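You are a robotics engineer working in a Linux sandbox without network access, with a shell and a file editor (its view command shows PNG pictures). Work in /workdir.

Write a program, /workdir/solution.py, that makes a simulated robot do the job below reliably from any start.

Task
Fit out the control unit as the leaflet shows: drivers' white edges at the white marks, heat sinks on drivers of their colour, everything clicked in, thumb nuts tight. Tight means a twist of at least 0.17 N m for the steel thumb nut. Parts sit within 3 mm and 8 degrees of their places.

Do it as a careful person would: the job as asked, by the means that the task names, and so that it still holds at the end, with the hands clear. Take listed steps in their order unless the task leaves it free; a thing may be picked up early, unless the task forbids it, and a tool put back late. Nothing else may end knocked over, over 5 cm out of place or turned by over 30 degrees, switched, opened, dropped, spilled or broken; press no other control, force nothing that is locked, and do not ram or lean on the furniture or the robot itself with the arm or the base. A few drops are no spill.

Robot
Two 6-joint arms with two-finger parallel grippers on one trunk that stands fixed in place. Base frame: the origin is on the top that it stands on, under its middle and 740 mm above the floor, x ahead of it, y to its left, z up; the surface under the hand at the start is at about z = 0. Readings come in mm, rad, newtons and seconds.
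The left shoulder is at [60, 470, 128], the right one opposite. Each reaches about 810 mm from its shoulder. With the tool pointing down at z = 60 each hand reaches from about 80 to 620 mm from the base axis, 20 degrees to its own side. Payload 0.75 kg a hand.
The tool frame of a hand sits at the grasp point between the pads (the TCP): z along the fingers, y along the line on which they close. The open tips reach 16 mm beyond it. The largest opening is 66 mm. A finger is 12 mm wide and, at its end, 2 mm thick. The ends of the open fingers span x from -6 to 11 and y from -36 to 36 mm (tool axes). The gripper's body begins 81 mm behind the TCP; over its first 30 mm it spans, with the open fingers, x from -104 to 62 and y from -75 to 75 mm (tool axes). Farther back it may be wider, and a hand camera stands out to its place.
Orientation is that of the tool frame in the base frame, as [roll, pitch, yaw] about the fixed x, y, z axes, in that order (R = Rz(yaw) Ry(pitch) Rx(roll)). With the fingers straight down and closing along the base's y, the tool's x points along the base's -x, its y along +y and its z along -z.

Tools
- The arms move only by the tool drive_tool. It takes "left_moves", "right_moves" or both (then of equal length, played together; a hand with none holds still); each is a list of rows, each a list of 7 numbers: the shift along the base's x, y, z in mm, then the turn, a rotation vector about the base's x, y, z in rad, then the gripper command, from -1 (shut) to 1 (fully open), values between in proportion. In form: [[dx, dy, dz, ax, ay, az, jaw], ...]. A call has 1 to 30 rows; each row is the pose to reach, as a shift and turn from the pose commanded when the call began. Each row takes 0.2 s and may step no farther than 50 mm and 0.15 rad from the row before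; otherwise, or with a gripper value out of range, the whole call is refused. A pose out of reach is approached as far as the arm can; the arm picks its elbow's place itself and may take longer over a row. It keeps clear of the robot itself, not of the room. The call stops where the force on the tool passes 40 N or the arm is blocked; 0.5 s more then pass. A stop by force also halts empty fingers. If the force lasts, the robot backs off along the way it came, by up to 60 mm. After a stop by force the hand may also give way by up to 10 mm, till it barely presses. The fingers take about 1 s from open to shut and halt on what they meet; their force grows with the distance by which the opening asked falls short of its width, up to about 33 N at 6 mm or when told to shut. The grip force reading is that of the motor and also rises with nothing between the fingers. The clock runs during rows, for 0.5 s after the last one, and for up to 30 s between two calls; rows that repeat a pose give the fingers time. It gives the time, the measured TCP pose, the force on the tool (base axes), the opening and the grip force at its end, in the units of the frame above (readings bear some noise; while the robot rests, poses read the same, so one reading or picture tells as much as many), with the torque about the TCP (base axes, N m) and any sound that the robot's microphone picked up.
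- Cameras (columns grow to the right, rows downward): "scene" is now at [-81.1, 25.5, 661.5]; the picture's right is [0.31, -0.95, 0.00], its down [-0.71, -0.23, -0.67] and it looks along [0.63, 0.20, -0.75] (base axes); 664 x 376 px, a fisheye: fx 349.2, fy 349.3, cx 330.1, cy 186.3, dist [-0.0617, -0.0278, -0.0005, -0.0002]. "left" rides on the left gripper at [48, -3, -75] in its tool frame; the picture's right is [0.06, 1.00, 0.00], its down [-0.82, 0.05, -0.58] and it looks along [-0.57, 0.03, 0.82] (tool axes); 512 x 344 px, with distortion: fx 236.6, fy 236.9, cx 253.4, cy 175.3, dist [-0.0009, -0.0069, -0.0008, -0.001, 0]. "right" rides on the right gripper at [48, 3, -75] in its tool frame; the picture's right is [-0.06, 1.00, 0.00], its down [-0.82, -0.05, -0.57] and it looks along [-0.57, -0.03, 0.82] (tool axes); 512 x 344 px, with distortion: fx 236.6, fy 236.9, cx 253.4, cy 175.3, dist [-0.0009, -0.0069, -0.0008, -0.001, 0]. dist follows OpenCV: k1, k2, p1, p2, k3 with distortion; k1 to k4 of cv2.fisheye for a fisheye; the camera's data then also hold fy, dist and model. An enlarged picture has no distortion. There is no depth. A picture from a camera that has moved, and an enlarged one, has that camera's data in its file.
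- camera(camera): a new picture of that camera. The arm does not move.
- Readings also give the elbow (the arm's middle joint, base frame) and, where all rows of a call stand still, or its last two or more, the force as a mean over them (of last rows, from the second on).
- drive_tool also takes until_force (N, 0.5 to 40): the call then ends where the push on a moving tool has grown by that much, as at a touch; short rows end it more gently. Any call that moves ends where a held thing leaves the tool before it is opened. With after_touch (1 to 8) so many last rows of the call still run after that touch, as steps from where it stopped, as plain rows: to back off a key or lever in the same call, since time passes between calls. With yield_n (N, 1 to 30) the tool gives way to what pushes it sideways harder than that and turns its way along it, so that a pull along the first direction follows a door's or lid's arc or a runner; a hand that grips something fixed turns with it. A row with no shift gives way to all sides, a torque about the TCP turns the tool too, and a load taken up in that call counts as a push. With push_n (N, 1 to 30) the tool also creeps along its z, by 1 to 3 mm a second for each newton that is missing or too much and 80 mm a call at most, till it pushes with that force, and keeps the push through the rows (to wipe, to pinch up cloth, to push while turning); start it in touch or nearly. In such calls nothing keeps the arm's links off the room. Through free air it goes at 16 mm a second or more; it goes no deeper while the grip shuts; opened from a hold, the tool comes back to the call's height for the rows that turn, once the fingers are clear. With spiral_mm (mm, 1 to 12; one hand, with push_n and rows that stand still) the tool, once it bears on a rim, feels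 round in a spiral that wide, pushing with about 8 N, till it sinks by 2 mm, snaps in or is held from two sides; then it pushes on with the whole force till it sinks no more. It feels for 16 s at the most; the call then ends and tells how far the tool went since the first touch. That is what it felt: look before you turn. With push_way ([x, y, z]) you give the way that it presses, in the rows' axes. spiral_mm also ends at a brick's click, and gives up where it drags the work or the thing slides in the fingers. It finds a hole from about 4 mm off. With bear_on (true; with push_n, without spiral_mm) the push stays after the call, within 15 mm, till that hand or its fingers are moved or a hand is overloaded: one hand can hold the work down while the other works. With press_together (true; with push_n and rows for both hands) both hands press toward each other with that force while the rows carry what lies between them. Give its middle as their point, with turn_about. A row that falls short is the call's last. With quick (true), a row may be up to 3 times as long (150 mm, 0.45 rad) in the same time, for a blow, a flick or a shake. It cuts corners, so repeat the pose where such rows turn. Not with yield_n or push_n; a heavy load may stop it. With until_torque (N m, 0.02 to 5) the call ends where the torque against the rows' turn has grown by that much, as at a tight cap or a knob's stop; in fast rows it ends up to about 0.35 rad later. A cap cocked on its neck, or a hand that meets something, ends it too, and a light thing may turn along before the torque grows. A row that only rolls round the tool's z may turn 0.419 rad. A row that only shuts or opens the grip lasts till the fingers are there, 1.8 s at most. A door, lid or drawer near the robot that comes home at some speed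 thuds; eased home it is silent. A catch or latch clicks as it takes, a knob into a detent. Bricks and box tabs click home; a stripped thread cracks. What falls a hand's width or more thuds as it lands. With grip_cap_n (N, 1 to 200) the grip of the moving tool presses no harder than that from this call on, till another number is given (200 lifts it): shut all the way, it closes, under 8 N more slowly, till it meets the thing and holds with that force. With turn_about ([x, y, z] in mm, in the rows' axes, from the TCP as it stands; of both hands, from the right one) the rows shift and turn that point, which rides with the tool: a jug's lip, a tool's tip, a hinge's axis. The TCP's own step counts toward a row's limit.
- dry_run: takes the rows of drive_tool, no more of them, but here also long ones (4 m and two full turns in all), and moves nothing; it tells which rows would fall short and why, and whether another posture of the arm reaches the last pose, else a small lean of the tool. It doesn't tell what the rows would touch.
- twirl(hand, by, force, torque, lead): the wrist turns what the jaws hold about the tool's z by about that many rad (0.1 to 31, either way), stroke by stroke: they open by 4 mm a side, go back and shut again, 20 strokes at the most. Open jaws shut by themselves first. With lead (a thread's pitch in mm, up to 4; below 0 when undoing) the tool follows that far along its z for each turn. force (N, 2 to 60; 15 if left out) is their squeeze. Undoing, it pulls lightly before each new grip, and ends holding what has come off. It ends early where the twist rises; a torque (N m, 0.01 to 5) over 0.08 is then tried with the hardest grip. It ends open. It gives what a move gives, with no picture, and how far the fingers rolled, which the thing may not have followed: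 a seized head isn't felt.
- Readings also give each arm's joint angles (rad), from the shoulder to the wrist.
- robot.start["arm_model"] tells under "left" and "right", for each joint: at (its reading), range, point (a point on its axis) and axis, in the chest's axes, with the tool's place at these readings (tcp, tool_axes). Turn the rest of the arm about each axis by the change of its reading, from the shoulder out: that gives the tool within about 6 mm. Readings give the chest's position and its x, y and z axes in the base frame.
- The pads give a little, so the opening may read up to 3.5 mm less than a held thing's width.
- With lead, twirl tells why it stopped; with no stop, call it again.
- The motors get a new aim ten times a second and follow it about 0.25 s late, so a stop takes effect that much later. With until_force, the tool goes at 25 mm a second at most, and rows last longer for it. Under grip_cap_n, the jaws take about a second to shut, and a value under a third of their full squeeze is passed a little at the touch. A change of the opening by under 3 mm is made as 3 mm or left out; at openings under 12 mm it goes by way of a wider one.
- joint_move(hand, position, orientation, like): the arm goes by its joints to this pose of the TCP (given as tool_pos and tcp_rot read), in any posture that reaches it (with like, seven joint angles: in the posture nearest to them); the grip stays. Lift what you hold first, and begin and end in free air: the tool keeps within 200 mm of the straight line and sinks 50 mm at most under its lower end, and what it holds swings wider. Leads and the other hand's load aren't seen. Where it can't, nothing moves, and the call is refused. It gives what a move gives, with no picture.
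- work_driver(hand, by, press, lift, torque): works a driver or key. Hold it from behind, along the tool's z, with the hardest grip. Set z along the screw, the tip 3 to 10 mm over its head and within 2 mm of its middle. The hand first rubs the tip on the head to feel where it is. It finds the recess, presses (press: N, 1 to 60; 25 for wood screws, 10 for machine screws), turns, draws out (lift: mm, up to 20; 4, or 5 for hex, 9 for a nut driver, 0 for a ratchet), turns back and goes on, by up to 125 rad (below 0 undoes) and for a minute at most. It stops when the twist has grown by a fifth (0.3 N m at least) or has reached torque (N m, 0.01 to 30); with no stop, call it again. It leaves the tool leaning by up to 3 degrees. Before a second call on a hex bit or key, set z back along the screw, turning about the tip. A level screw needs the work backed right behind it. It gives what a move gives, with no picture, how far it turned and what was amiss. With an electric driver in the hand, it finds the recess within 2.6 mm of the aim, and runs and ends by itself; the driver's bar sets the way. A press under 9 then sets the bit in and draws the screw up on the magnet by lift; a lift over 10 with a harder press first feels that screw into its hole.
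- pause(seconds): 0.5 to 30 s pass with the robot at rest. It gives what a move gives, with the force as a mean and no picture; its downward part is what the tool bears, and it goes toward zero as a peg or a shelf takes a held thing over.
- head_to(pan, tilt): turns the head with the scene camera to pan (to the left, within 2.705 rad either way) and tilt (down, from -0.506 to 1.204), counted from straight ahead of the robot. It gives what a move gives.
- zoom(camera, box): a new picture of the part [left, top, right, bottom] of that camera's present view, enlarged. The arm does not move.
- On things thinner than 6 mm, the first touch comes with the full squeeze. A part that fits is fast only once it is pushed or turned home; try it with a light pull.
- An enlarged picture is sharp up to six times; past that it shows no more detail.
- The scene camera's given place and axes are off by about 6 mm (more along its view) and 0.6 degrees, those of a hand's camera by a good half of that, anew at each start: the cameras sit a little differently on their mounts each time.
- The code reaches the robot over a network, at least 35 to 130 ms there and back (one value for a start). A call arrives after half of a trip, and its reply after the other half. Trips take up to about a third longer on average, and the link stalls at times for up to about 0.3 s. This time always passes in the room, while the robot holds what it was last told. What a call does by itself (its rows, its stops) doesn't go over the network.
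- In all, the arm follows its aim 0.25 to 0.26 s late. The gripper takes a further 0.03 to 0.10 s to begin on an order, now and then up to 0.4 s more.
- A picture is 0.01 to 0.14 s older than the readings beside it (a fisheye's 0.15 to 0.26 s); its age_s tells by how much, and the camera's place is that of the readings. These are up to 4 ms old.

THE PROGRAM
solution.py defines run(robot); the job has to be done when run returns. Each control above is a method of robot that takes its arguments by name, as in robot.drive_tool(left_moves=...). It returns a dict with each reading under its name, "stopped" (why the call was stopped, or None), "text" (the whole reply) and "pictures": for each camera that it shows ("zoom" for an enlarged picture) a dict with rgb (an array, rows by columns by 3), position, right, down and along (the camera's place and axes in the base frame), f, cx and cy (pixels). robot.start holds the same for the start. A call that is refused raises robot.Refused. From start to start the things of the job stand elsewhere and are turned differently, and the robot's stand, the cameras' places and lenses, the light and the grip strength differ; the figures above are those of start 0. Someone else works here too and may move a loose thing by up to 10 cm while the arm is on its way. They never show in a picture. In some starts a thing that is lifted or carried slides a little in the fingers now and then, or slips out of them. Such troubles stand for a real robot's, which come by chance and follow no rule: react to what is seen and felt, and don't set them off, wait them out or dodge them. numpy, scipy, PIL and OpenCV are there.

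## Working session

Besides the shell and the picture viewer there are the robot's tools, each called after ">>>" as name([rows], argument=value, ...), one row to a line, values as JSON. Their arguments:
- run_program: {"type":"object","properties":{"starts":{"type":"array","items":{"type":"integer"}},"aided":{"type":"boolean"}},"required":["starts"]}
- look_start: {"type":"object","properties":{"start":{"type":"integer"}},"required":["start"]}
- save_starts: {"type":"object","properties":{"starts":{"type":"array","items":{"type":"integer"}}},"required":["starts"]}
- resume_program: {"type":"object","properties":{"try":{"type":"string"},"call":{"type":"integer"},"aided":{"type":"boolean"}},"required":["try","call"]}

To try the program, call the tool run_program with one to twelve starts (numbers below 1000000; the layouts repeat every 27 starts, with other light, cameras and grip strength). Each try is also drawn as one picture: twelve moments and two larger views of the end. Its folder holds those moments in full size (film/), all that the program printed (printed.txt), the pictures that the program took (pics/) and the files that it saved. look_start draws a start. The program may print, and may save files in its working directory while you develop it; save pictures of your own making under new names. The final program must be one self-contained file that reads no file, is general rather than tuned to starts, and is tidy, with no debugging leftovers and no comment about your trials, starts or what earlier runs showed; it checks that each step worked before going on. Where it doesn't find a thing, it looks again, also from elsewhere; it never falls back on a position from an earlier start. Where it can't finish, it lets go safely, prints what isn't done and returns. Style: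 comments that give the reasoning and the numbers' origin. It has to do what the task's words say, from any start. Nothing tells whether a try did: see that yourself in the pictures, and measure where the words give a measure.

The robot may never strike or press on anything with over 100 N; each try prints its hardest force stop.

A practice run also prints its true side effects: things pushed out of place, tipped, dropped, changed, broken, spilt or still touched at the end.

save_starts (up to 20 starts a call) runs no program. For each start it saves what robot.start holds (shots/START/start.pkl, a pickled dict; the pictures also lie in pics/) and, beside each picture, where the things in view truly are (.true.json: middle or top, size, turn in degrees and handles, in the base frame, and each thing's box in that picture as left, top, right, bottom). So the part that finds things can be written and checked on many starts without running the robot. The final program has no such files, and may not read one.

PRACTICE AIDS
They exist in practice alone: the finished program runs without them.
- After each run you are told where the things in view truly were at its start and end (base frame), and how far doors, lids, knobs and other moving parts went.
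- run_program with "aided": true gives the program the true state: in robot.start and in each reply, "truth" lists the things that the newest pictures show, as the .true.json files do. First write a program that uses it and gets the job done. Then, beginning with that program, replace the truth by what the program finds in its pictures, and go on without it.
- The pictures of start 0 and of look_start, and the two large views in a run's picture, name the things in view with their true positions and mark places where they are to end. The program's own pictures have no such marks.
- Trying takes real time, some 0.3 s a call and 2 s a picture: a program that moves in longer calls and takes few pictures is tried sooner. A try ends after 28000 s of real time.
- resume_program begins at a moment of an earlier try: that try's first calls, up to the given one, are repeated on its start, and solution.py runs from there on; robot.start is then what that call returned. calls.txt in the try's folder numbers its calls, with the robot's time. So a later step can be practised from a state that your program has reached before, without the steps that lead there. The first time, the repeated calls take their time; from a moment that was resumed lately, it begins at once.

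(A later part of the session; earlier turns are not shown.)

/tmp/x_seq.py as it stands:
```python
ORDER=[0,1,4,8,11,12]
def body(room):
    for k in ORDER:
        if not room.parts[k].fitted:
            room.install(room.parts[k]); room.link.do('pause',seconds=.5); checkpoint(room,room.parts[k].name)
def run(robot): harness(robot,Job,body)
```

```bash
cd /workdir && cat src/65* src/70* src/90* dev/x_seq.py
```

```text
# ------------------------------------------------------------------ ways to hold the parts

# T is the tool's pose in the part's frame; axis is the part's axis along which the fingers close.
Grasp = collections.namedtuple('Grasp', 'number T axis width upright cost')
# A way to work on a part that has the pose T, with the fingers opened so far.
Option = collections.namedtuple('Option', 'cost arm grasp T opening')

# For each kind: closing axis, the box whose two faces the pads may take, and a cost. The fuses, the relay and
# the blocks leave their upper ends free when held by their narrow sides: that is where the other hand takes them.
PINCHES = {
    'driver': [(0, (18, 25, 0, 5.4), 0), (1, (18, 25, 0, 5.6), 4)],
    'sink': [(1, (14, 14, 0, 13), 0), (0, (14, 14, 0, 13), 1)],
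    'fuse': [(0, (4.4, 18, 0, 12.4), 0), (1, (4.6, 18.2, 0, 9), 20)],
    'relay': [(0, (14, 28, 0, 24), 0), (1, (14, 28, 0, 18), 20)],
    'block': [(0, (12, 22, 0, 15), 0), (1, (12, 22, 0, 11), 20)],
    'bridge': [(1, (40, 50, 0, BRIDGE_TOP), 0)],
    'nut': [(axis, (23.4, 23.4, 4.2, NUT_TOP), 0) for axis in (0, 1)],
    'fan': [(axis, (40, 40, 0, 15), 0) for axis in (0, 1)],
}
HANDS_APART = 20.0
DEEPEST, SPARE = 9.5, 0.8       # how far the tips go down a face at most, and how far they stay from its end


@functools.cache
def grasps_of(kind):
    grasps = []
    for axis, (width, depth, low, high), cost in PINCHES[kind]:
        size, middle, closing = np.array([width, depth, high - low]), np.array([0, 0, (low + high) / 2]), np.eye(3)[axis]
        for k, sign, flip, tilt in itertools.product((1 - axis, 2), SIDES, SIDES, np.arange(-32, 33, 8) * DEG):
            straight = sign * np.eye(3)[k]
            z = rotation(tilt * closing) @ straight
            R = np.column_stack([np.cross(flip * closing, z), flip * closing, z])
            # Of a tilted tip, the lower corner counts; the pad's middle stays on the middle of the face.
            deep = min(DEEPEST, size[k] - SPARE - 5 * abs(np.sin(tilt)))
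            tip = middle + straight * (0.7 * deep - size[k] / 2) + z * 0.3 * deep / np.cos(tilt)
            # A nut must lie on the axis that the wrist rolls about.
            T = pose(R, tip - R @ (TIP * [kind != 'nut', 1, 1]))
            grasps.append(Grasp(len(grasps), T, axis, size[axis], straight[2] < 0, cost + abs(tilt) / DEG * (1.0 if kind == 'nut' else 0.12)))
    return grasps


def pokes_of(part):
    """Like grasps, but with the shut fingertips on the middle of its top, and across a heat sink's fins."""
    top = np.array([0, CHIP_Y * (part.kind == 'driver'), part.shape.high[2]])
    return [grasp._replace(T=pose(grasp.T[:3, :3], top - grasp.T[:3, :3] @ TIP), width=0.0)
            for grasp in grasps_of(part.kind) if grasp.upright and grasp.axis == 0]


def pulled_back(T, distance):
    return T @ shift(z=-distance)


@functools.cache
def hands_apart(kind, first, second):
    """The room between two hands that hold a part by these of its grasps; 0 if their fingers would touch."""
    a, b = grasps_of(kind)[first], grasps_of(kind)[second]
    if nearest(carry(b.T, hand_points(round(b.width + 6))[0]), [(fingers(round(a.width)), a.T)], 5) < 0:
        return 0.0
    return min(nearest(carry(p.T, np.vstack(hand_points(round(p.width + 10)))), [(HAND_BODY, q.T)]) for p, q in ((a, b), (b, a)))


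class Planner(Room):
    def options(self, arm, part, twins, grasps, rise):
        """The ways in which the arm can work on the part at one of its twin poses and rise straight up from there, best first."""
        bodies = [(shape, at) for shape, at in self.bodies(but=part) if norm(carry(at, shape.middle) - twins[0][:3, 3]) < shape.radius + 400]
        found = []
        for twin, grasp in itertools.product(twins, grasps):
            tool = twin @ grasp.T
            lean = np.arccos(np.clip(-tool[2, 2], -1, 1))
            if lean > 50 * DEG:
                continue
            q, above = arm.solve(tool), arm.solve(shift(z=rise) @ tool)
            free = min(slack(q), slack(above))
            if free < 0 or abs(q[5] - above[5]) > 1:
                continue
            for play, cost in ((5.0, 0), (2.5, 3)):
                opening = max(grasp.width + 2 * play, 13)
                fingers_room, hand_room = self.clearance(arm, q, opening, bodies)
                fingers_room = min(fingers_room, carry(tool, hand_points(round(opening))[0])[:, 2].min() + 0.3)
                if fingers_room > 0.4 and hand_room > 5:
                    cost += grasp.cost + lean / DEG * 0.05 + 25 * max(0.25 - free, 0) + 0.3 * max(25 - hand_room, 0) + 0.1 * abs(q[5])
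                    found.append(Option(cost, arm, grasp, twin, opening))
                    break
        return sorted(found, key=lambda option: option.cost)

    def fittings(self, arm, part, grasps=None):
        grasps = grasps or [grasp for grasp in grasps_of(part.kind) if grasp.upright and grasp.cost < 20]
        return self.options(arm, part, part.twins(self.unit @ part.seat), grasps, part.lift + 8)

    def takings(self, arm, part, T):
        return self.options(arm, part, part.twins(T)[:3] if part.kind == 'nut' else [T], grasps_of(part.kind), 8)

    def meeting(self, part, giver, given, taker, taken):
        """A pose in the air at which one hand can take the part from the other, given the two grasps."""
        a, b = given.T[:3, 2], taken.T[:3, 2]
        apart = unit(a - b)
        down = unit(a + b) if norm(a + b) > 0.1 else given.T[:3, 0]
        own, across = np.column_stack([apart, down, np.cross(apart, down)]), unit(SHOULDER[taker.side] - SHOULDER[giver.side])
        found, bodies = [], self.bodies(but=part)
        for x, y, z, yaw, swing in itertools.product((170, 230, 290), (-90, 0, 90), (90, 150, 210), (-0.5, 0, 0.5), np.arange(-1.2, 1.3, 0.4)):
            R = rz(yaw) @ ry(swing) @ np.column_stack([across, -UP, np.cross(across, -UP)]) @ own.T
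            T = pose(R, (x, y, z))
            postures = giver.solve(T @ given.T), taker.solve(T @ taken.T), taker.solve(pulled_back(T @ taken.T, 60))
            free = min(map(slack, postures))
            if free > 0.08:
                found.append((z / 60 + abs(swing) + abs(yaw) + 15 * max(0.35 - free, 0), T, postures))
        for cost, T, postures in sorted(found, key=lambda entry: entry[0])[:60]:
            if all(min(self.clearance(arm, q, 40, bodies)) > 25 for arm, q in zip((giver, taker, taker), postures)):
                return T
        return None

    def route(self, part, T, fittings):
        """The best way from pose T to the seat: (taking, meeting or None, fitting), or None if there is none."""
        takings = [option for arm in self.arms for option in self.takings(arm, part, T)]
        pairs = sorted(itertools.product(takings, fittings), key=lambda pair: pair[0].cost + pair[1].cost)
        for taking, fitting in pairs:
            if taking.arm is fitting.arm and taking.grasp is fitting.grasp:
                return taking, None, fitting
        if T[2, 2] > 0.8:
            return None
        crossed = [(taking, fitting, hands_apart(part.kind, taking.grasp.number, fitting.grasp.number))
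                   for taking, fitting in pairs if taking.arm is not fitting.arm and taking.grasp.axis != fitting.grasp.axis]
        crossed.sort(key=lambda entry: entry[0].cost + entry[1].cost + 0.3 * max(HANDS_APART + 15 - entry[2], 0))
        for taking, fitting, _ in [entry for entry in crossed if entry[2] > HANDS_APART][:8]:
            meeting = self.meeting(part, taking.arm, taking.grasp, fitting.arm, fitting.grasp)
            if meeting is not None:
                return taking, meeting, fitting
        return None

    def free_poses(self, part, T):
        """Poses on free spots between the arms in which the part lies on the side that is lowest at T."""
        bodies = self.bodies(but=part)
        upper = np.abs(T[2, :3]).argmax()
        axis = T[:3, upper] * np.sign(T[2, upper])
        level = Rotation.align_vectors([UP], [axis])[0].as_matrix() @ T[:3, :3]
        found = []
        for x, y, yaw in itertools.product(range(120, 440, 30), range(-180, 181, 30), np.arange(8) * np.pi / 4):
            rest = part.resting(rz(yaw) @ level, (x, y))
            room = nearest(carry(rest, part.shape.edge_at[::25]), bodies, 45)
            if room > 12:
                found.append((np.hypot(x - 200, 2 * y) / 10 - room + norm(gap(T, rest)[3:]), rest))
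        return [rest for _, rest in sorted(found, key=lambda entry: entry[0])]

    def detour(self, part, fittings):
        """A way to take the part and to lay it down where a route begins: (taking, laying), or None."""
        takings = sorted((option for arm in self.arms for option in self.takings(arm, part, part.T)), key=lambda option: option.cost)
        for rest in self.free_poses(part, part.T)[:120:3] if takings else ():
            for taking in takings[:12]:
                twin = rest @ inv(part.T) @ taking.T
                laying = self.options(taking.arm, part, [twin], [taking.grasp], 8)
                if laying:
                    if self.route(part, rest, fittings):
                        return taking, laying[0]
                    break
        return None

# ------------------------------------------------------------------ seeing, taking and fitting a part

GOOD = 0.45     # least share of its edges that a thing must show to count as seen; true fits show 0.6 to 0.9


class Worker(Planner):
    def near(self, point, distance, but=None):
        return [(shape, T) for shape, T in self.bodies(but) if shape.distance(carry(inv(T), [point]))[0] < distance]

    def see_loose(self, arm, part, spread):
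        """Finds a loose part within so many mm of where it is thought to be."""
        middle = carry(part.T, part.shape.middle)
        view, hand = arm.look(middle, part.shape.radius + spread + 4), arm.bodies()
        for shape, T in self.racks.items():
            if spread > 15 and nearest(middle[None], [(shape, T)]) < 40:
                others = [(p.shape, p.T) for p in self.parts if p.T is not None and not p.fitted]
                found = fit(view, shape, T, stiffness([6, 6, 1.5, 0.3, 0.3, 2], T[:3, :3]), 6, others + hand, hand)
                log('  rack', found.score, found.count, gap(T, found.T))
                if found.score > GOOD and found.count > 60:
                    self.racks[shape] = flat(*found.T[:2, 3], yaw_of(found.T))
        known = self.near(middle, 100, but=part)
        propped = nearest(middle[None], known) < part.shape.radius + 5
        sigmas = [4, 4, 4, 10, 10, 10] if propped else [4, 4, 1.5, 1, 1, 10]
        best = None
        for guesses in ([part.T], part.usual_poses(middle), part.any_poses(middle))[spread > 15:]:
            if best and best.score > (0.7 if propped else 0.55):
                break
            found = locate(view, part.shape, guesses, spread, sigmas, known, hand)
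            for _ in range(2):
                found.T = fit(view, part.shape, found.T, stiffness(sigmas, found.T[:3, :3]), 1.0, known + hand, hand).T
            found.score = fit(view, part.shape, found.T, stiffness([0.1] * 6), 0.1, known + hand, hand).score
            log('  see', part.name, len(guesses), found.score, found.share, carry(found.T, part.shape.middle), 'moved', carry(found.T, part.shape.middle) - middle,
                'tilt', np.arccos(np.abs(found.T[2, :3]).max()) / DEG)
            best = max(best or found, found, key=lambda f: f.score)
            sigmas = sigmas if len(guesses) == 1 else [4, 4, 4, 12, 12, 12]
        if best.score < GOOD or best.share < 0.08:
            return False
        part.T = part.turned_like(best.T, part.T)
        return True

    def see_held(self, arm, view=None):
        """Finds how the part sits between the fingers, which have centred it and lined it up with their pads.
        It may have slid along the pads and turned about the line between them."""
        part, T, hand = arm.held, arm.T, arm.bodies()[:1]
        if arm.opening < 1.5:
            arm.held = None
            raise Trouble(f'the {part.name} has left the {arm.side} hand')
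        view = view or arm.look(carry(T @ arm.grip, part.shape.corners), 10)
        closing = arm.grip[:3, arm.grasp.axis]
        expected = arm.grip.copy()
        if part.kind != 'nut':
            expected[:3, :3] = rotation(np.cross(closing, [0, np.sign(closing[1]), 0])) @ arm.grip[:3, :3]
        expected[1, 3] -= carry(expected, part.shape.middle)[1]
        prior, known = stiffness([2, 0.4, 1.2, 1.5, 5, 1.5], expected[:3, :3]), self.near(T[:3, 3], 150) + hand
        patch = Patch(view, carry(T @ expected, part.shape.middle), part.shape.radius, 8, known, 2)

        def turned(angle):
            return T @ shift(*TIP) @ pose(ry(angle * DEG)) @ shift(*-TIP) @ expected

        def judged(found):
            found.gain, found.share = patch.judge(part.shape, found.T)
            return found

        best = max((judged(fit(view, part.shape, turned(a), prior, 1.2, known, hand, T @ expected)) for a in (0, -5, 5)), key=merit)
        if best.score < 0.55:
            again = locate(view, part.shape, [turned(a) for a in range(-40, 41, 8)], 8, [3, 3, 3, 6, 6, 6], known, hand, level=False)
            again = judged(fit(view, part.shape, again.T, prior / 9, 1.0, known, hand))
            log('  held again', again.score, again.gain, best.score, best.gain)
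            if again.gain > best.gain and again.score > best.score + 0.1:
                best = again
        log('  held', part.name, best.score, best.count, best.share, gap(inv(arm.grip), inv(best.T) @ T) / [1, 1, 1, DEG, DEG, DEG], 'opening', arm.opening)
        if best.score < 0.25:
            raise Trouble(f'the {part.name} lies in the {arm.side} hand in an unknown way')
        arm.grip = part.turned_like(inv(T) @ best.T, arm.grip)

    def see_unit(self, arm, view):
        """Finds the unit from the piece of it in the view."""
        expected, hand = flat(*self.unit[:2, 3], yaw_of(self.unit)), arm.bodies()
        found = fit(view, UNIT, self.unit, stiffness([3, 3, 0.7, 0.2, 0.2, 1]), 2.5, self.fitted() + hand, hand, expected, 1000)
        log('  unit', found.score, found.count, gap(self.unit, found.T) / [1, 1, 1, DEG, DEG, DEG], 'z', found.T[2, 3])
        if found.score < GOOD:
            raise Trouble('the unit is not where it was')
        self.unit = found.T

    def close_on(self, arm, part, T, grasp, look):
        """Brings the open fingers round the part at T and shuts them. look() gives its pose from close by."""
        # The tips stop 6 mm short of the part's nearest corner for the last look.
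        short = TIP[2] - carry(inv(grasp.T), part.shape.corners)[:, 2].min() + 6
        for _ in range(3):
            way = (T @ grasp.T)[:3, 2]
            arm.settle(pulled_back(T @ grasp.T, short), way)
            T = look()
            miss = gap(arm.T @ shift(*TIP), pulled_back(T @ grasp.T, short) @ shift(*TIP))
            if norm(miss[:2]) < 3.0 and norm(miss[3:5]) < 2.5 * DEG and abs(miss[5]) < 6 * DEG:
                break
        target, opening = T @ grasp.T, arm.opening
        for _ in range(3):
            miss, turn = arm.off_line(target, way, TIP)
            if norm(miss) > 0.7 or abs(turn) > 1 * DEG:
                arm.steer(target, way, TIP)
        for spare in (3.0, 0.3):
            arm.steer(target, way, TIP, max((carry(target, TIP) - carry(arm.T, TIP)) @ way - spare, 0))
        log('  at part', gap(T @ grasp.T, arm.T) / [1, 1, 1, DEG, DEG, DEG], arm.reading('force'))
        arm.open_to(0)
        log('  shut', arm.opening, arm.reading('gripper_force'), gap(T @ grasp.T, arm.T) / [1, 1, 1, DEG, DEG, DEG])
        if not max(grasp.width - 4.5, 1) < arm.opening < grasp.width + 2:
            shut = arm.opening
            self.let_go(arm, opening, -way)
            raise Trouble(f'the fingers shut to {shut} mm on the {part.name}')
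        arm.held, arm.grasp, arm.grip, part.T = part, grasp, inv(arm.T) @ T, None

    def take(self, option, part):
        arm, grasp = option.arm, option.grasp

        def look(spread=4):
            if not self.see_loose(arm, part, spread):
                raise Trouble(f'the {part.name} is not where it was')
            return part.T

        part.T = option.T
        self.park(self.other(arm))
        arm.open_to(min(option.opening + 20, 66))
        self.travel(arm, arm.solve(arm.within_reach(pulled_back(part.T @ grasp.T, 45))))
        arm.follow([arm.aim] * 2)
        look(25)
        arm.open_to(option.opening)
        self.close_on(arm, part, part.T, grasp, look)
        start = arm.T
        arm.glide([shift(z=z) @ start for z in (2, 5, 9, 15, 25)])
        self.see_held(arm)

    def let_go(self, arm, opening, way):
        """Opens the fingers and draws them off along way."""
        arm.open_to(opening)
        arm.held, start = None, arm.T
        arm.glide([shift(*way * d) @ start for d in (2, 5, 9, 15, 25, 40, 40)])
        arm.rested()

    def lay_down(self, option):
        arm, part = option.arm, option.arm.held

        def target(height):
            return shift(z=height) @ option.T @ inv(arm.grip)

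        self.travel(arm, arm.solve(arm.within_reach(target(30))))
        self.see_held(arm)
        arm.settle(target(8), -UP)
        start = arm.T
        lowest = min(carry(start @ arm.grip, part.shape.corners)[:, 2].min(), carry(start, hand_points(round(arm.opening))[0])[:, 2].min())
        arm.glide([shift(z=-d) @ start for d in (lowest / 2, lowest, lowest)])
        part.T = option.T
        self.let_go(arm, option.opening, UP)

    def hand_over(self, giver, meeting, option):
        """The other hand takes the part from the giver at the meeting pose, by the option's grasp."""
        part, taker, grasp = giver.held, option.arm, option.grasp
        error = EYE     # the two arms' calibrations differ by a little

        def look(spread):
            nonlocal error
            expected = error @ giver.T @ giver.grip
            view, own = taker.look(carry(expected, part.shape.middle), part.shape.radius + spread + 8), taker.bodies()
            theirs, held = giver.bodies()
            found = fit(view, theirs[0], error @ theirs[1], stiffness([spread] * 3 + [0.5] * 3), spread, [(part.shape, expected), *own], own)
            log('  giver', found.score, found.count, gap(error @ theirs[1], found.T) / [1, 1, 1, DEG, DEG, DEG])
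            if found.score > 0.35:
                error = found.T @ inv(theirs[1])
            hands = [(theirs[0], error @ theirs[1]), *own]
            found = fit(view, part.shape, error @ held[1], stiffness([1, 1, 1, 1.5, 1.5, 1.5]), 2, hands, hands)
            log('  given', found.score, found.count, gap(error @ held[1], found.T) / [1, 1, 1, DEG, DEG, DEG])
            if found.score < 0.3:
                raise Trouble(f'the {taker.side} hand does not see the {part.name}')
            return found.T

        self.travel(giver, giver.solve(meeting @ inv(giver.grip)))
        giver.follow([giver.aim] * 3)
        self.see_held(giver)
        taker.open_to(max(grasp.width + 12, 15))
        T = giver.T @ giver.grip
        self.travel(taker, taker.solve(pulled_back(T @ grasp.T, 55)))
        taker.follow([taker.aim] * 2)
        self.close_on(taker, part, look(6), grasp, lambda: look(2))
        self.let_go(giver, giver.grasp.width + 12, -giver.T[:3, 2])
        taker.glide([pulled_back(taker.T, d) for d in (5, 15, 30)])
        self.see_held(taker)

    def line_up(self, arm, seat):
        """Brings the held part to just above its seat, which is given in the unit's frame."""
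        part = arm.held

        def target(height):
            return self.unit @ shift(z=height) @ seat @ inv(arm.grip)

        def look():
            view = arm.look(carry(self.unit @ seat, [(0, 0, 0), (0, 0, part.lift + 15)]), part.shape.radius + 16)
            self.see_unit(arm, view)
            self.see_held(arm, view)
            log('  miss', gap(self.unit @ shift(z=part.lift) @ seat, arm.T @ arm.grip) / [1, 1, 1, DEG, DEG, DEG])
            return gap(self.unit @ shift(z=part.lift) @ seat, arm.T @ arm.grip)

        self.park(self.other(arm))
        self.travel(arm, arm.solve(arm.within_reach(target(part.lift + 30))))
        arm.settle(target(part.lift + 8), -UP)
        miss = look()
        for _ in range(6):
            if norm(miss[:2]) > 3.0 or norm(miss[3:5]) > 2 * DEG:
                arm.settle(target(part.lift + 8), -UP)
            else:
                arm.steer(target(0), -UP, arm.grip[:3, 3], max(miss[2], 0))
                aside, turn = arm.off_line(target(0), -UP, arm.grip[:3, 3])
                if norm(aside) + abs(turn) * part.shape.radius > 0.4:
                    arm.steer(target(0), -UP, arm.grip[:3, 3])
            miss = look()
            if norm(miss[:2]) + abs(miss[5]) * part.shape.radius < 0.6 and miss[2] < 2.5:
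                return

    def press(self, arm, point, forces):
        """Presses down at that point, harder step by step, until something snaps."""
        base, heard = arm.q + friction(arm.q) * [0, 1, 0, 0, 0, 0], len(self.link.sounds)
        for force in forces:
            try:
                arm.follow([base + arm.leaning(-UP * force, point)] * 3)
            except Stopped:
                break
            log('    press', force, arm.reading('force'), carry(arm.T, TIP))
            if len(self.link.sounds) > heard or norm(arm.reading('force')) > 35:
                break

    def push_home(self, option, seat):
        arm, part = option.arm, option.arm.held
        heard, target, origin = len(self.link.sounds), self.unit @ seat @ inv(arm.grip), arm.grip[:3, 3]

        def height():
            log('  height', gap(self.unit @ seat, arm.T @ arm.grip) / [1, 1, 1, DEG, DEG, DEG], arm.reading('force'))
            return gap(self.unit @ seat, arm.T @ arm.grip)[2]

        def snapped():
            return any('snap' in sound or 'click' in sound for sound in self.link.sounds[heard:])

        rim = part.lift - 3
        for level in (rim + 0.5, rim - 2.5):
            arm.steer(target, -UP, origin, float(np.clip(height() - level, 0, 4)))
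        if rim and not snapped():
            self.press(arm, carry(arm.T, origin), (4, 8))
            if height() > rim - 2:
                arm.relax()
                try:
                    arm.follow([arm.aim] * 2, push_n=12, spiral_mm=3, push_way=[0, 0, -1])
                except Stopped:
                    pass
        if not snapped():
            self.press(arm, carry(arm.T, origin), (8, 13, 18, 22, 26, 30))
        arm.relax()
        height()
        log('  sounds', self.link.sounds[heard:])
        self.let_go(arm, option.opening, UP)
        part.T = self.unit @ seat
        if not snapped():
            poke = min((o for a in self.arms for o in self.options(a, part, part.twins(part.T), pokes_of(part), 12)), key=lambda o: o.cost + 5 * (o.arm is not arm))
            self.poke(poke)
        part.fitted = True
        view = arm.look(carry(self.unit @ seat, (0, 0, 5)), part.shape.radius + 14)
        self.see_unit(arm, view)
        others = [(shape, T) for shape, T in self.bodies() if shape is not part.shape]
        found = fit(view, part.shape, self.unit @ seat, stiffness([2, 2, 3, 5, 5, 5]), 2, others + arm.bodies(), arm.bodies())
        log('RESULT', part.name, snapped(), found.score, gap(self.unit @ seat, found.T) / [1, 1, 1, DEG, DEG, DEG])

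    def poke(self, option):
        """Presses a part down with the shut fingertips."""
        arm, target = option.arm, option.T @ option.grasp.T
        self.park(self.other(arm))
        self.travel(arm, arm.solve(arm.within_reach(shift(z=30) @ target)))
        arm.open_to(0)
        arm.settle(shift(z=12) @ target, -UP)
        for spare in (5, 1):
            arm.steer(target, -UP, TIP, max((carry(arm.T, TIP) - carry(target, TIP))[2] - spare, 0))
        self.press(arm, carry(arm.T, TIP), (4, 10, 16, 21, 26, 30))
        arm.relax()
        self.let_go(arm, 0, UP)

# ------------------------------------------------------------------ the job

class Job(Worker):
    def advance(self, part):
        """Takes the part to its seat, or to a place from which that can be done."""
        if part.T is None:
            raise Trouble(f'the {part.name} is not in view')
        fittings = [option for arm in self.arms for option in self.fittings(arm, part)]
        route = self.route(part, part.T, fittings)
        if route is None:
            detour = self.detour(part, fittings)
            if detour is None:
                raise Trouble(f'there is no way to bring the {part.name} to its place')
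            log('DETOUR', part.name, detour[0].arm.side, detour[1].T[:2, 3])
            self.take(detour[0], part)
            self.lay_down(detour[1])
            return
        taking, meeting, fitting = route
        log('ROUTE', part.name, taking.arm.side, taking.grasp.axis, taking.grasp.cost, taking.cost, None if meeting is None else meeting[:3, 3], fitting.arm.side, fitting.grasp.cost, fitting.cost)
        seat = inv(self.unit) @ fitting.T
        self.take(taking, part)
        if meeting is not None:
            self.hand_over(taking.arm, meeting, fitting)
        self.line_up(fitting.arm, seat)
        self.push_home(fitting, seat)

    def install(self, part):
        for _ in range(5):
            try:
                self.advance(part)
            except Trouble as trouble:
                log('TROUBLE', trouble)
                if any(arm.held for arm in self.arms):
                    raise
                self.survey()
            if part.fitted:
                return
        raise Trouble(f'the {part.name} is not fitted')
def body(room):
    for k in ORDER:
        if not room.parts[k].fitted:
            room.install(room.parts[k]); room.link.do('pause',seconds=.5); checkpoint(room,room.parts[k].name)
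def run(robot): harness(robot,Job,body)
```

```bash
cd /workdir && ls dev runs | head -100 && cat dev/common.py dev/t9.py dev/t6.py dev/t8.py
```

```text
dev:
an1.py
an2.py
an3.py
base0.py
cal.pkl
cal1.py
cal2.py
cal3.pkl
cal3.py
cal4.py
cal5.py
cal6.py
common.py
finger.pkl
finger3.pkl
geo_brg.py
geo_drv2.py
geo_finger.py
geo_finger2.py
geo_finger3.py
geo_finger4.py
geo_hand.py
geo_leaf.py
geo_nut.py
geo_parts.py
geo_unit.py
geo_unit2.py
geo_unit3.py
harness.py
kin0.py
mont.py
ortho.py
plot.py
reach.py
stats.py
t1.py
t2.py
t3.py
t4.py
t5.py
t6.py
t7.py
t8.py
t9.py
u_dims.pkl
u_init.pkl
x_drv.py
x_fric.py
x_sag.py
x_seq.py
x_setup.py
x_spi.py
x_survey.py

runs:
002_start0
003_start0
004_start0
005_start0
006_start1
006_start10
006_start16
006_start19
006_start3
006_start6
007_start11
007_start13
008_start13
009_start0
010_start3
011_start3
012_start0
013_start0
014_start0
015_start0
016_start0
017_start0
018_start1
019_start1
020_start1
import pickle,glob,sys,time,json
for _f in sorted(glob.glob('/workdir/src/[0-9]*.py')): exec(compile(open(_f).read(),_f,'exec'))
def log(*a): print(*[np.round(x,2) if isinstance(x,(float,np.floating)) else x for x in a])
np.set_printoptions(precision=3,suppress=True,linewidth=170)
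def camT(d): 
    R=np.array([d['right'],d['down'],d['along']]).T
    U,_,V=np.linalg.svd(R); return pose(U@V,d['position'])
def draw(view,bodies,up=2,gain=1.3,others=()):
    im=cv2.resize(np.clip(view.rgb*gain,0,255).astype('u1')[:,:,::-1],None,fx=up,fy=up,interpolation=cv2.INTER_CUBIC)
    im=np.ascontiguousarray(im)
    for i,(sh,T) in enumerate(bodies):
        o=Outline(view,sh,T,[b for j,b in enumerate(bodies) if j!=i]+list(others),most=3000)
        if not len(o.points): continue
        at,off,st=o.match(view,T,2.5)
        for p,f,s,c in zip(at,off,st,o.crease):
            col=(0,255,0) if abs(f)<1 and s>0.3 else ((255,0,255) if not c else (255,200,0))
            cv2.circle(im,tuple(np.round((p+.5)*up-.5).astype(int).tolist()),1 if up>=2 else 0,col,-1)
    return im
def grid(ims,n,name='/workdir/m.png'):
    H=max(i.shape[0] for i in ims); W=max(i.shape[1] for i in ims)
    ims=[cv2.copyMakeBorder(i,0,H-i.shape[0],0,W-i.shape[1],0) for i in ims]
    while len(ims)%n: ims.append(np.zeros_like(ims[0]))
    cv2.imwrite(name,np.vstack([np.hstack(ims[i:i+n]) for i in range(0,len(ims),n)]))
def label(im,t):
    cv2.putText(im,t,(3,13),0,0.45,(0,0,0),3); cv2.putText(im,t,(3,13),0,0.45,(0,255,255),1); return im
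def refine_dims(build,P,free,views,Ts,others=None,rounds=4,reach=(6,4,3,2.5),sig=2.0,verbose=True):
    """joint least squares over named dimensions and the views' poses"""
    P=dict(P); P0=dict(P); Ts=list(Ts)
    for rd in range(rounds):
        sh=build(P); rows=[]; nf=len(free); n=nf+6*len(views)
        dsh=[]
        for k in free:
            Q=dict(P); Q[k]+=0.01; dsh.append([ (a.points-b.points)/0.01 for a,b in zip(build(Q,True),sh.solids)])
        A=[];b=[];w=[]
        for i,(v,T) in enumerate(zip(views,Ts)):
            oth=others[i] if others else ()
            o=Outline(v,sh,T,oth,3000,blind=oth)
            if len(o.points)<10: continue
            at,off,st=o.match(v,T,reach[min(rd,len(reach)-1)])
            J=pixel_slopes(v,T,o.points,o.across); M=np.zeros((len(at),n)); M[:,nf+6*i:nf+6*i+6]=J
            ids=sh.edge_id[o.index]
            Pa=np.array([sh.solids[k].points[a] for k,a,_ in ids]); Pb=np.array([sh.solids[k].points[c] for k,_,c in ids])
            t=(np.linalg.norm(o.points-Pa,axis=1)/np.linalg.norm(Pb-Pa,axis=1))[:,None]
            for j,D in enumerate(dsh):
                d=np.array([D[k][a] for k,a,_ in ids])*(1-t)+t*np.array([D[k][c] for k,_,c in ids])
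                M[:,j]=(J[:,:3]*d).sum(1)
            A.append(M); b.append(off); w.append(st*np.where(o.crease,.5,1))
        A=np.vstack(A); b=np.concatenate(b); w=np.concatenate(w); x=np.zeros(n)
        reg=np.r_[np.full(nf,1/sig**2),np.tile([.01,.01,.01,10,10,10],len(views))]
        r0=np.r_[[P0[k]-P[k] for k in free],np.zeros(6*len(views))]
        for it in range(8):
            s=max(0.5,reach[min(rd,len(reach)-1)]/(2+it))
            ww=w/(1+((b-A@x)/s)**2)**2
            H=A.T@(A*ww[:,None])+np.diag(reg); x=np.linalg.solve(H,A.T@(ww*b)+reg*r0)
        for j,k in enumerate(free): P[k]+=x[j]
        Ts=[T@step(x[nf+6*i:nf+6*i+6]) for i,T in enumerate(Ts)]
    sd=np.sqrt(np.diag(np.linalg.inv(H)))[:nf]
    if verbose: print('rms',np.sqrt((ww*(b-A@x)**2).sum()/ww.sum()).round(3),' '.join(f'{k}={P[k]:.2f}({s:.2f})' for k,s in zip(free,sd)))
    return P,Ts
def thin(sh,keep):
    for a in('edge_at','edge_way','face_a','face_b','edge_id','edge_sharp'): setattr(sh,a,getattr(sh,a)[keep])
    return sh
def refine2(solids,P,free,obs,Ts,reach=(6,4,3,2.5),sig=2.0,cut=None,spacing=.5,posereg=None,T0=None):
    """obs: (view, arg, pose number[, others]); solids(P,arg) -> list of solids"""
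    P=dict(P); P0=dict(P); Ts=list(Ts); nf=len(free); n=nf+6*len(Ts)
    for rc in reach:
        A=[];b=[];w=[];cache={}
        for ob in obs:
            v,arg,i=ob[:3]; oth=ob[3] if len(ob)>3 else ()
            if arg not in cache:
                sh=Shape(solids(P,arg),spacing)
                if cut: thin(sh,cut(sh.edge_at))
                ds=[]
                for k in free:
                    Q=dict(P); Q[k]+=0.01; ds.append([(a.points-c.points)/0.01 for a,c in zip(solids(Q,arg),sh.solids)])
                cache[arg]=sh,ds
            sh,dsh=cache[arg]; T=Ts[i]
            o=Outline(v,sh,T,oth,3000,blind=oth)
            if len(o.points)<10: continue
            at,off,st=o.match(v,T,rc)
            J=pixel_slopes(v,T,o.points,o.across); M=np.zeros((len(at),n)); M[:,nf+6*i:nf+6*i+6]=J
            ids=sh.edge_id[o.index]
            Pa=np.array([sh.solids[k].points[a] for k,a,_ in ids]); Pb=np.array([sh.solids[k].points[c] for k,_,c in ids])
            t=(np.linalg.norm(o.points-Pa,axis=1)/np.linalg.norm(Pb-Pa,axis=1))[:,None]
            for j,D in enumerate(dsh):
                d=np.array([D[k][a] for k,a,_ in ids])*(1-t)+t*np.array([D[k][c] for k,_,c in ids])
                M[:,j]=(J[:,:3]*d).sum(1)
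            A.append(M); b.append(off); w.append(st*np.where(o.crease,.3,1))
        A=np.vstack(A); b=np.concatenate(b); w=np.concatenate(w); x=np.zeros(n)
        pr=np.tile([.01,.01,.01,10,10,10],len(Ts)) if posereg is None else np.concatenate(posereg)
        reg=np.r_[np.full(nf,1/sig**2),pr]
        r0=np.r_[[P0[k]-P[k] for k in free],np.zeros(6*len(Ts)) if T0 is None else np.concatenate([gap(a,c) for a,c in zip(Ts,T0)])]
        for it in range(8):
            s=max(0.5,rc/(2+it)); ww=w/(1+((b-A@x)/s)**2)**2
            H=A.T@(A*ww[:,None])+np.diag(reg); x=np.linalg.solve(H,A.T@(ww*b)+reg*r0)
        for j,k in enumerate(free): P[k]+=x[j]
        Ts=[T@step(x[nf+6*i:nf+6*i+6]) for i,T in enumerate(Ts)]
    sd=np.sqrt(np.diag(np.linalg.inv(H)))[:nf]
    print('rms',np.sqrt((ww*(b-A@x)**2).sum()/ww.sum()).round(3),'inl',(ww.sum()/w.sum()).round(2),' '.join(f'{k}={P[k]:.2f}({s:.2f})' for k,s in zip(free,sd)))
    return P,Ts
KN={'motor driver':'driver','heat sink':'sink','blade fuse':'fuse','terminal block':'block'}
def myname(n):
    for a,b in KN.items(): n=n.replace(a,b)
    return {'relay':'white relay','fan bridge':'orange bridge','steel thumb nut':'steel nut','square fan':'black fan'}.get(n,n)
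def crop(view,X,half,bodies,size=200,others=()):
    s=view.scale(X); p=view.project(X); up=size/2/(half*s)
    im=cv2.warpAffine(np.clip(view.rgb/view.gain*1.1,0,255).astype('u1')[:,:,::-1],np.array([[up,0,size/2-up*p[0]],[0,up,size/2-up*p[1]]]),(size,size),flags=cv2.INTER_CUBIC)
    for sh,T in bodies:
        o=Outline(view,sh,T,others,most=500)
        if len(o.points):
            for q in (view.project(carry(T,o.points))-p)*up+size/2: cv2.circle(im,tuple(q.round().astype(int).tolist()),0,(0,255,255),-1)
    return im
def load_views(run):
    D=pickle.load(open(run+'/dev.pkl','rb')); js=[(f,json.load(open(f))) for f in sorted(glob.glob(run+'/pics/*_zoom.json'))]; k=0
    for v in D['views']:
        while abs(js[k][1]['f']-v['f'])>.06 or abs(js[k][1]['cx']-v['c'][0])>.06 or abs(js[k][1]['cy']-v['c'][1])>.06: k+=1
        v['pic']=dict(js[k][1]); v['file']=js[k][0][:-4]+'png'; k+=1
    return D
def view_of(v):
    return View(dict(v['pic'],rgb=cv2.imread(v['file'])[:,:,::-1]),v['T'],v['tint'])
def load_plan(run,k=0):
    fs=sorted(glob.glob(run+'/pics/*.json')); i=[n for n,f in enumerate(fs) if f.endswith('scene.json') and '000_' not in f][k]
    ps=[dict(json.load(open(f)),rgb=cv2.imread(f[:-4]+'png')[:,:,::-1]) for f in fs[i:i+9]]
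    return stitched(ps[0],ps[1:])
exec(open('/workdir/dev/common.py').read())
# held crops raw + overlay at first grip: run calls...
run=sys.argv[1]; D=load_views(run); parts=parts_in_order(); first={}; raw=[]; ov=[]
for v in D['views']:
    if v['held'] is None: continue
    g=first.setdefault((v['held'],v['side']),v['grip'])
    if v['call'] in list(map(int,sys.argv[2:])):
        view=view_of(v); T=v['tool']; hand=[(fingers(round(v['opening']*2)/2),T)]; p=parts[v['held']]
        f=fit(view,p.shape,T@g,stiffness([2,.4,1.2,1.5,5,1.5],g[:3,:3]),1.2,hand+[(UNIT,v['unit'])],hand,T@g)
        X=carry(T@g,p.shape.middle); view.rgb=255*(view.rgb/255)**.7
        raw.append(label(crop(view,X,p.shape.radius*1.1,[],380),str(v['call']))); ov.append(label(crop(view,X,p.shape.radius*1.1,[(p.shape,f.T)],380,hand),f'{f.score:.2f}'))
grid(raw+ov,len(raw))
exec(open('/workdir/dev/common.py').read())
run=sys.argv[1]; D=load_views(run); parts=parts_in_order(); ims=[]
for v in D['views']:
    if v['call'] in list(map(int,sys.argv[2:])):
        view=view_of(v); hand=[(fingers(round(v['opening']*2)/2),v['tool'])]; bodies=list(hand)
        if v['held'] is not None:
            p=parts[v['held']]; T=v['tool']@v['grip']
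            f=fit(view,p.shape,T,stiffness([2,.4,1,1.5,4,1.5],v['grip'][:3,:3]),2,hand,hand)
            print(v['call'],f.score,f.count,gap(inv(v['grip']),inv(f.T)@v['tool'])/[1,1,1,DEG,DEG,DEG],v['opening']); bodies.append((p.shape,f.T))
        ims.append(label(draw(view,bodies,up=1.5),str(v['call'])))
grid(ims,2)
exec(open('/workdir/dev/common.py').read())
run=sys.argv[1]; D=load_views(run); parts=parts_in_order(); first={}
for v in D['views']:
    if v['held'] is not None and v['held'] in list(map(int,sys.argv[2:])):
        view=view_of(v); T=v['tool']; hand=[(fingers(round(v['opening']*2)/2),T)]; p=parts[v['held']]
        g=first.setdefault((v['held'],v['side']),v['grip']); out=[]
        for a in (-6,0,6):
            f=fit(view,p.shape,T@shift(*TIP)@pose(ry(a*DEG))@shift(*-TIP)@g,stiffness([2,.4,1.2,1.5,5,1.5],g[:3,:3]),1.2,hand+[(UNIT,v['unit'])],hand,T@g)
            d=inv(T)@f.T@inv(g); out.append(f"{f.score:.2f} {np.round(carry(d,g[:3,3])-g[:3,3],1)} {rotvec(d)[1]/DEG:5.1f}")
        print(v['call'],p.name,v['side'][0],' | '.join(out))
```

```bash
cd /workdir; ls shots | tr '\n' ' '
```

```text
0 1 10 11 12 13 14 15 16 17 18 19 2 3 4 5 6 7 8 9 
```

```bash
cd /workdir && cat dev/stats.py | head -30; python3 - <<'E'
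import json
d=json.load(open('shots/1/pics/000_scene.true.json'))
print(type(d)); 
for t in (d if isinstance(d,list) else d['things'])[:30]: print(json.dumps(t)[:260])
E
cat dev/t5.py
```

```text
import json,numpy as np,pickle
allp={}
for s in range(20):
    th={}
    for c in ['scene','left','right']:
        d=json.load(open(f'shots/{s}/pics/000_{c}.true.json'))
        for t in d['things']:
            th[(t['name'],tuple(t['centre']))]=t
    st=pickle.load(open(f'shots/{s}/start.pkl','rb'))
    u=[t for t in th.values() if t['name']=='control unit'][0]
    c=np.array(u['centre'][:2])
    odd=[(t['name'][:14],t['tilt'],t['foot_top_z']) for t in th.values() if (t['foot_top_z'][0]>1 or t['tilt'] not in (0,90) or (t['tilt']==90)!=any(k in t['name'] for k in('fuse','relay','term')))]
    print(s,c,u['yaw'],'dL',int(np.hypot(*(c-[60,470]))),'dR',int(np.hypot(*(c-[60,-470]))),np.round(st['pictures']['scene']['position']),odd)
    for t in th.values(): allp.setdefault(t['name'].replace('red ','').replace('green ','').replace('blue ','').replace('purple ','').replace('yellow ','').replace('orange ',''),[]).append(t['centre'][:2]+t['size'])
for k,v in allp.items():
    v=np.array(v); dl=np.hypot(*(v[:,:2]-[60,470]).T); dr=np.hypot(*(v[:,:2]-[60,-470]).T)
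    print(k,len(v),v[:,:2].min(0),v[:,:2].max(0),v[0,2:],'dL',int(dl.min()),int(dl.max()),'dR',int(dr.min()),int(dr.max()),'best',int(np.minimum(dl,dr).max()))
<class 'dict'>
{"name": "control unit", "centre": [314.0, 46.0, 47.0], "size": [210.0, 130.0, 94.0], "yaw": -174.0, "tilt": 0, "foot_top_z": [0.0, 94.0], "box": [273, 126, 342, 230]}
{"name": "fan bridge", "centre": [384.0, 280.0, 7.0], "size": [212.0, 50.0, 13.0], "yaw": -92.0, "tilt": 0, "foot_top_z": [0.0, 13.0], "box": [171, 148, 254, 171]}
{"name": "red motor driver", "centre": [166.0, 261.0, 7.0], "size": [18.0, 25.0, 13.0], "yaw": -22.0, "tilt": 0, "foot_top_z": [0.0, 13.0], "box": [195, 237, 210, 251]}
{"name": "green motor driver", "centre": [180.0, 460.0, 7.0], "size": [18.0, 25.0, 13.0], "yaw": 167.0, "tilt": 0, "foot_top_z": [0.0, 13.0], "box": [124, 230, 135, 240]}
{"name": "blue motor driver", "centre": [147.0, 182.0, 7.0], "size": [18.0, 25.0, 13.0], "yaw": -118.0, "tilt": 0, "foot_top_z": [0.0, 13.0], "box": [230, 246, 245, 261]}
{"name": "purple motor driver", "centre": [97.0, 348.0, 7.0], "size": [18.0, 25.0, 13.0], "yaw": 133.0, "tilt": 0, "foot_top_z": [0.0, 13.0], "box": [157, 265, 169, 280]}
{"name": "red heat sink", "centre": [297.0, 353.0, 7.0], "size": [14.0, 14.0, 13.0], "yaw": 80.0, "tilt": 0, "foot_top_z": [0.0, 13.0]}
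{"name": "green heat sink", "centre": [240.0, 157.0, 7.0], "size": [14.0, 14.0, 13.0], "yaw": -134.0, "tilt": 0, "foot_top_z": [0.0, 13.0]}
{"name": "blue heat sink", "centre": [221.0, 452.0, 7.0], "size": [14.0, 14.0, 13.0], "yaw": 165.0, "tilt": 0, "foot_top_z": [0.0, 13.0], "box": [132, 214, 140, 224]}
{"name": "purple heat sink", "centre": [308.0, 150.0, 7.0], "size": [14.0, 14.0, 13.0], "yaw": -20.0, "tilt": 0, "foot_top_z": [0.0, 13.0]}
{"name": "red blade fuse", "centre": [366.0, -286.0, 3.0], "size": [5.0, 19.0, 19.0], "yaw": 149.0, "tilt": 90, "foot_top_z": [0.0, 5.0]}
{"name": "blue blade fuse", "centre": [340.0, -93.0, 3.0], "size": [5.0, 19.0, 19.0], "yaw": -143.0, "tilt": 90, "foot_top_z": [0.0, 5.0]}
{"name": "yellow blade fuse", "centre": [186.0, -63.0, 3.0], "size": [5.0, 19.0, 19.0], "yaw": -167.0, "tilt": 90, "foot_top_z": [0.0, 5.0], "box": [353, 233, 364, 243]}
{"name": "relay", "centre": [217.0, -302.0, 15.0], "size": [14.0, 28.0, 30.0], "yaw": -95.0, "tilt": 57, "foot_top_z": [0.0, 30.0], "box": [460, 208, 475, 226]}
{"name": "green terminal block", "centre": [127.0, -354.0, 6.0], "size": [12.0, 22.0, 23.0], "yaw": -167.0, "tilt": 90, "foot_top_z": [0.0, 12.0], "box": [487, 249, 499, 262]}
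{"name": "orange terminal block", "centre": [152.0, -196.0, 6.0], "size": [12.0, 22.0, 23.0], "yaw": 56.0, "tilt": 90, "foot_top_z": [0.0, 12.0], "box": [417, 243, 431, 258]}
exec(open('dev/common.py').read())
def survey_run(run,verbose=True):
    room=Room.__new__(Room); room.parts=parts_in_order(); room.arms=[]; room.fixed=[(ARM_BASE, shift(*place[:2])) for place in SHOULDER.values()] + [(HEAD_POST, EYE)]
    plan=load_plan(run); room.plan_view=lambda:plan; old=Survey.parts; out=[]
    def parts(self,ps):
        for p,f in old(self,ps): out.append((p,f)); yield p,f
    Survey.parts=parts; room.survey(); Survey.parts=old
    if verbose:
        for p,f in out: print(p.name,carry(f.T,p.shape.middle).round(),f'sc {f.score:.2f} gain {f.gain:.0f} sh {f.share:.2f}')
    return room,plan,out
if __name__=='__main__':
    room,plan,out=survey_run(sys.argv[1])
    cv2.imwrite('m.png',draw(plan,room.bodies()[:-3],up=1,gain=1)[0:1000,0:1800])
```

```bash
cd /workdir && python3 dev/stats.py | sed -e 's/ motor dri*v*e*r*//g; s/ terminal*//g; s/ blade fus*e*/F/g' | cut -c1-330
```

```text
0 [387. 133.] -180.0 dL 469 dR 685 [-81.  26. 662.] [('purple motor d', 0, [5.0, 19.0])]
1 [314.  46.] -174.0 dL 494 dR 575 [-89.  -1. 648.] [('relay', 57, [0.0, 30.0])]
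2 [371. 148.] -14.0 dL 447 dR 691 [-85.  32. 661.] [('purple motor d', 14, [-1.0, 18.0])]
3 [419.  78.] 86.0 dL 531 dR 655 [-103.   30.  642.] [('red', 11, [-1.0, 17.0]), ('blue', 23, [-1.0, 18.0]), ('purple motor d', 0, [5.0, 19.0]), ('orange', 92, [0.0, 13.0])]
4 [359.  49.] -89.0 dL 516 dR 598 [-73.  24. 676.] [('red', 6, [3.0, 19.0]), ('redF', 87, [0.0, 9.0])]
5 [336.  94.] -91.0 dL 466 dR 627 [-84.  41. 669.] []
6 [284. 132.] 47.0 dL 405 dR 642 [-86.   6. 651.] [('red', 0, [5.0, 19.0]), ('blue', 14, [-1.0, 17.0]), ('purple motor d', 0, [5.0, 19.0])]
7 [357. 108.] -95.0 dL 468 dR 649 [-102.    1.  637.] [('red', 0, [5.0, 19.0]), ('blue', 14, [-1.0, 17.0])]
8 [269. 150.] -90.0 dL 382 dR 654 [-108.   27.  637.] [('blue', 17, [-1.0, 20.0]), ('purple motor d', 17, [-1.0, 20.0])]
9 [311.  29.] -98.0 dL 507 dR 558 [-103.  -12.  637.] [('purple motor d', 14, [-1.0, 17.0])]
10 [312. 113.] -90.0 dL 436 dR 635 [-110.   29.  637.] [('green', 12, [1.0, 20.0]), ('purple motor d', 14, [-1.0, 17.0]), ('yellow blade f', 90, [3.0, 8.0])]
11 [321.  12.] -3.0 dL 527 dR 548 [-100.   -5.  638.] [('purple motor d', 0, [5.0, 19.0])]
12 [297. 146.] 176.0 dL 401 dR 660 [-104.   15.  637.] [('purple motor d', 0, [3.0, 16.0])]
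13 [253.  44.] -172.0 dL 467 dR 549 [-102.   -2.  637.] []
14 [319. -50.] -90.0 dL 580 dR 493 [-80.  -5. 658.] [('purple motor d', 0, [5.0, 19.0])]
15 [326. 161.] -118.0 dL 407 dR 684 [-96.  14. 643.] [('purple motor d', 15, [-1.0, 20.0])]
16 [267.  -8.] 144.0 dL 520 dR 506 [-102.   -8.  637.] [('red', 0, [5.0, 19.0]), ('green', 14, [-1.0, 17.0]), ('purple motor d', 0, [5.0, 19.0])]
17 [297. -13.] -86.0 dL 538 dR 514 [-96.  11. 642.] [('blue', 14, [-1.0, 17.0]), ('purple motor d', 0, [3.0, 16.0])]
18 [290. 161.] -2.0 dL 385 dR 671 [-94.  32. 646.] [('red', 14, [-1.0, 17.0])]
19 [353. -72.] 30.0 dL 616 dR 494 [-103.  -12.  637.] [('red', 7, [3.0, 19.0])]
control unit 20 [253. -72.] [419. 161.] [210. 130.  94.] dL 382 616 dR 493 691 best 531
fan bridge 20 [114.  92.] [596. 511.] [212.  50.  13.] dL 311 588 dR 578 1093 best 588
motor driver 79 [ -6. -32.] [411. 569.] [18. 25. 13.] dL 120 514 dR 452 1047 best 504
heat sink 72 [189.  66.] [494. 548.] [14. 14. 13.] dL 162 563 dR 605 1075 best 563
blade fuse 49 [  79. -486.] [495. 179.] [ 5. 19. 19.] dL 309 1019 dR 171 724 best 615
relay 20 [  58. -453.] [488. 170.] [14. 28. 30.] dL 312 1013 dR 177 646 best 588
terminal block 40 [  80. -529.] [452. 126.] [12. 22. 23.] dL 456 1039 dR 133 704 best 565
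steel thumb nut 17 [ 268. -416.] [484.  -8.] [24. 24. 13.] dL 573 950 dR 283 627 best 627
square fan 2 [ 123. -225.] [407. -25.] [40. 40. 15.] dL 604 697 dR 252 564 best 564
driver rack 1 [260. 392.] [260. 392.] [190.  44.  11.] dL 214 214 dR 884 884 best 214
```

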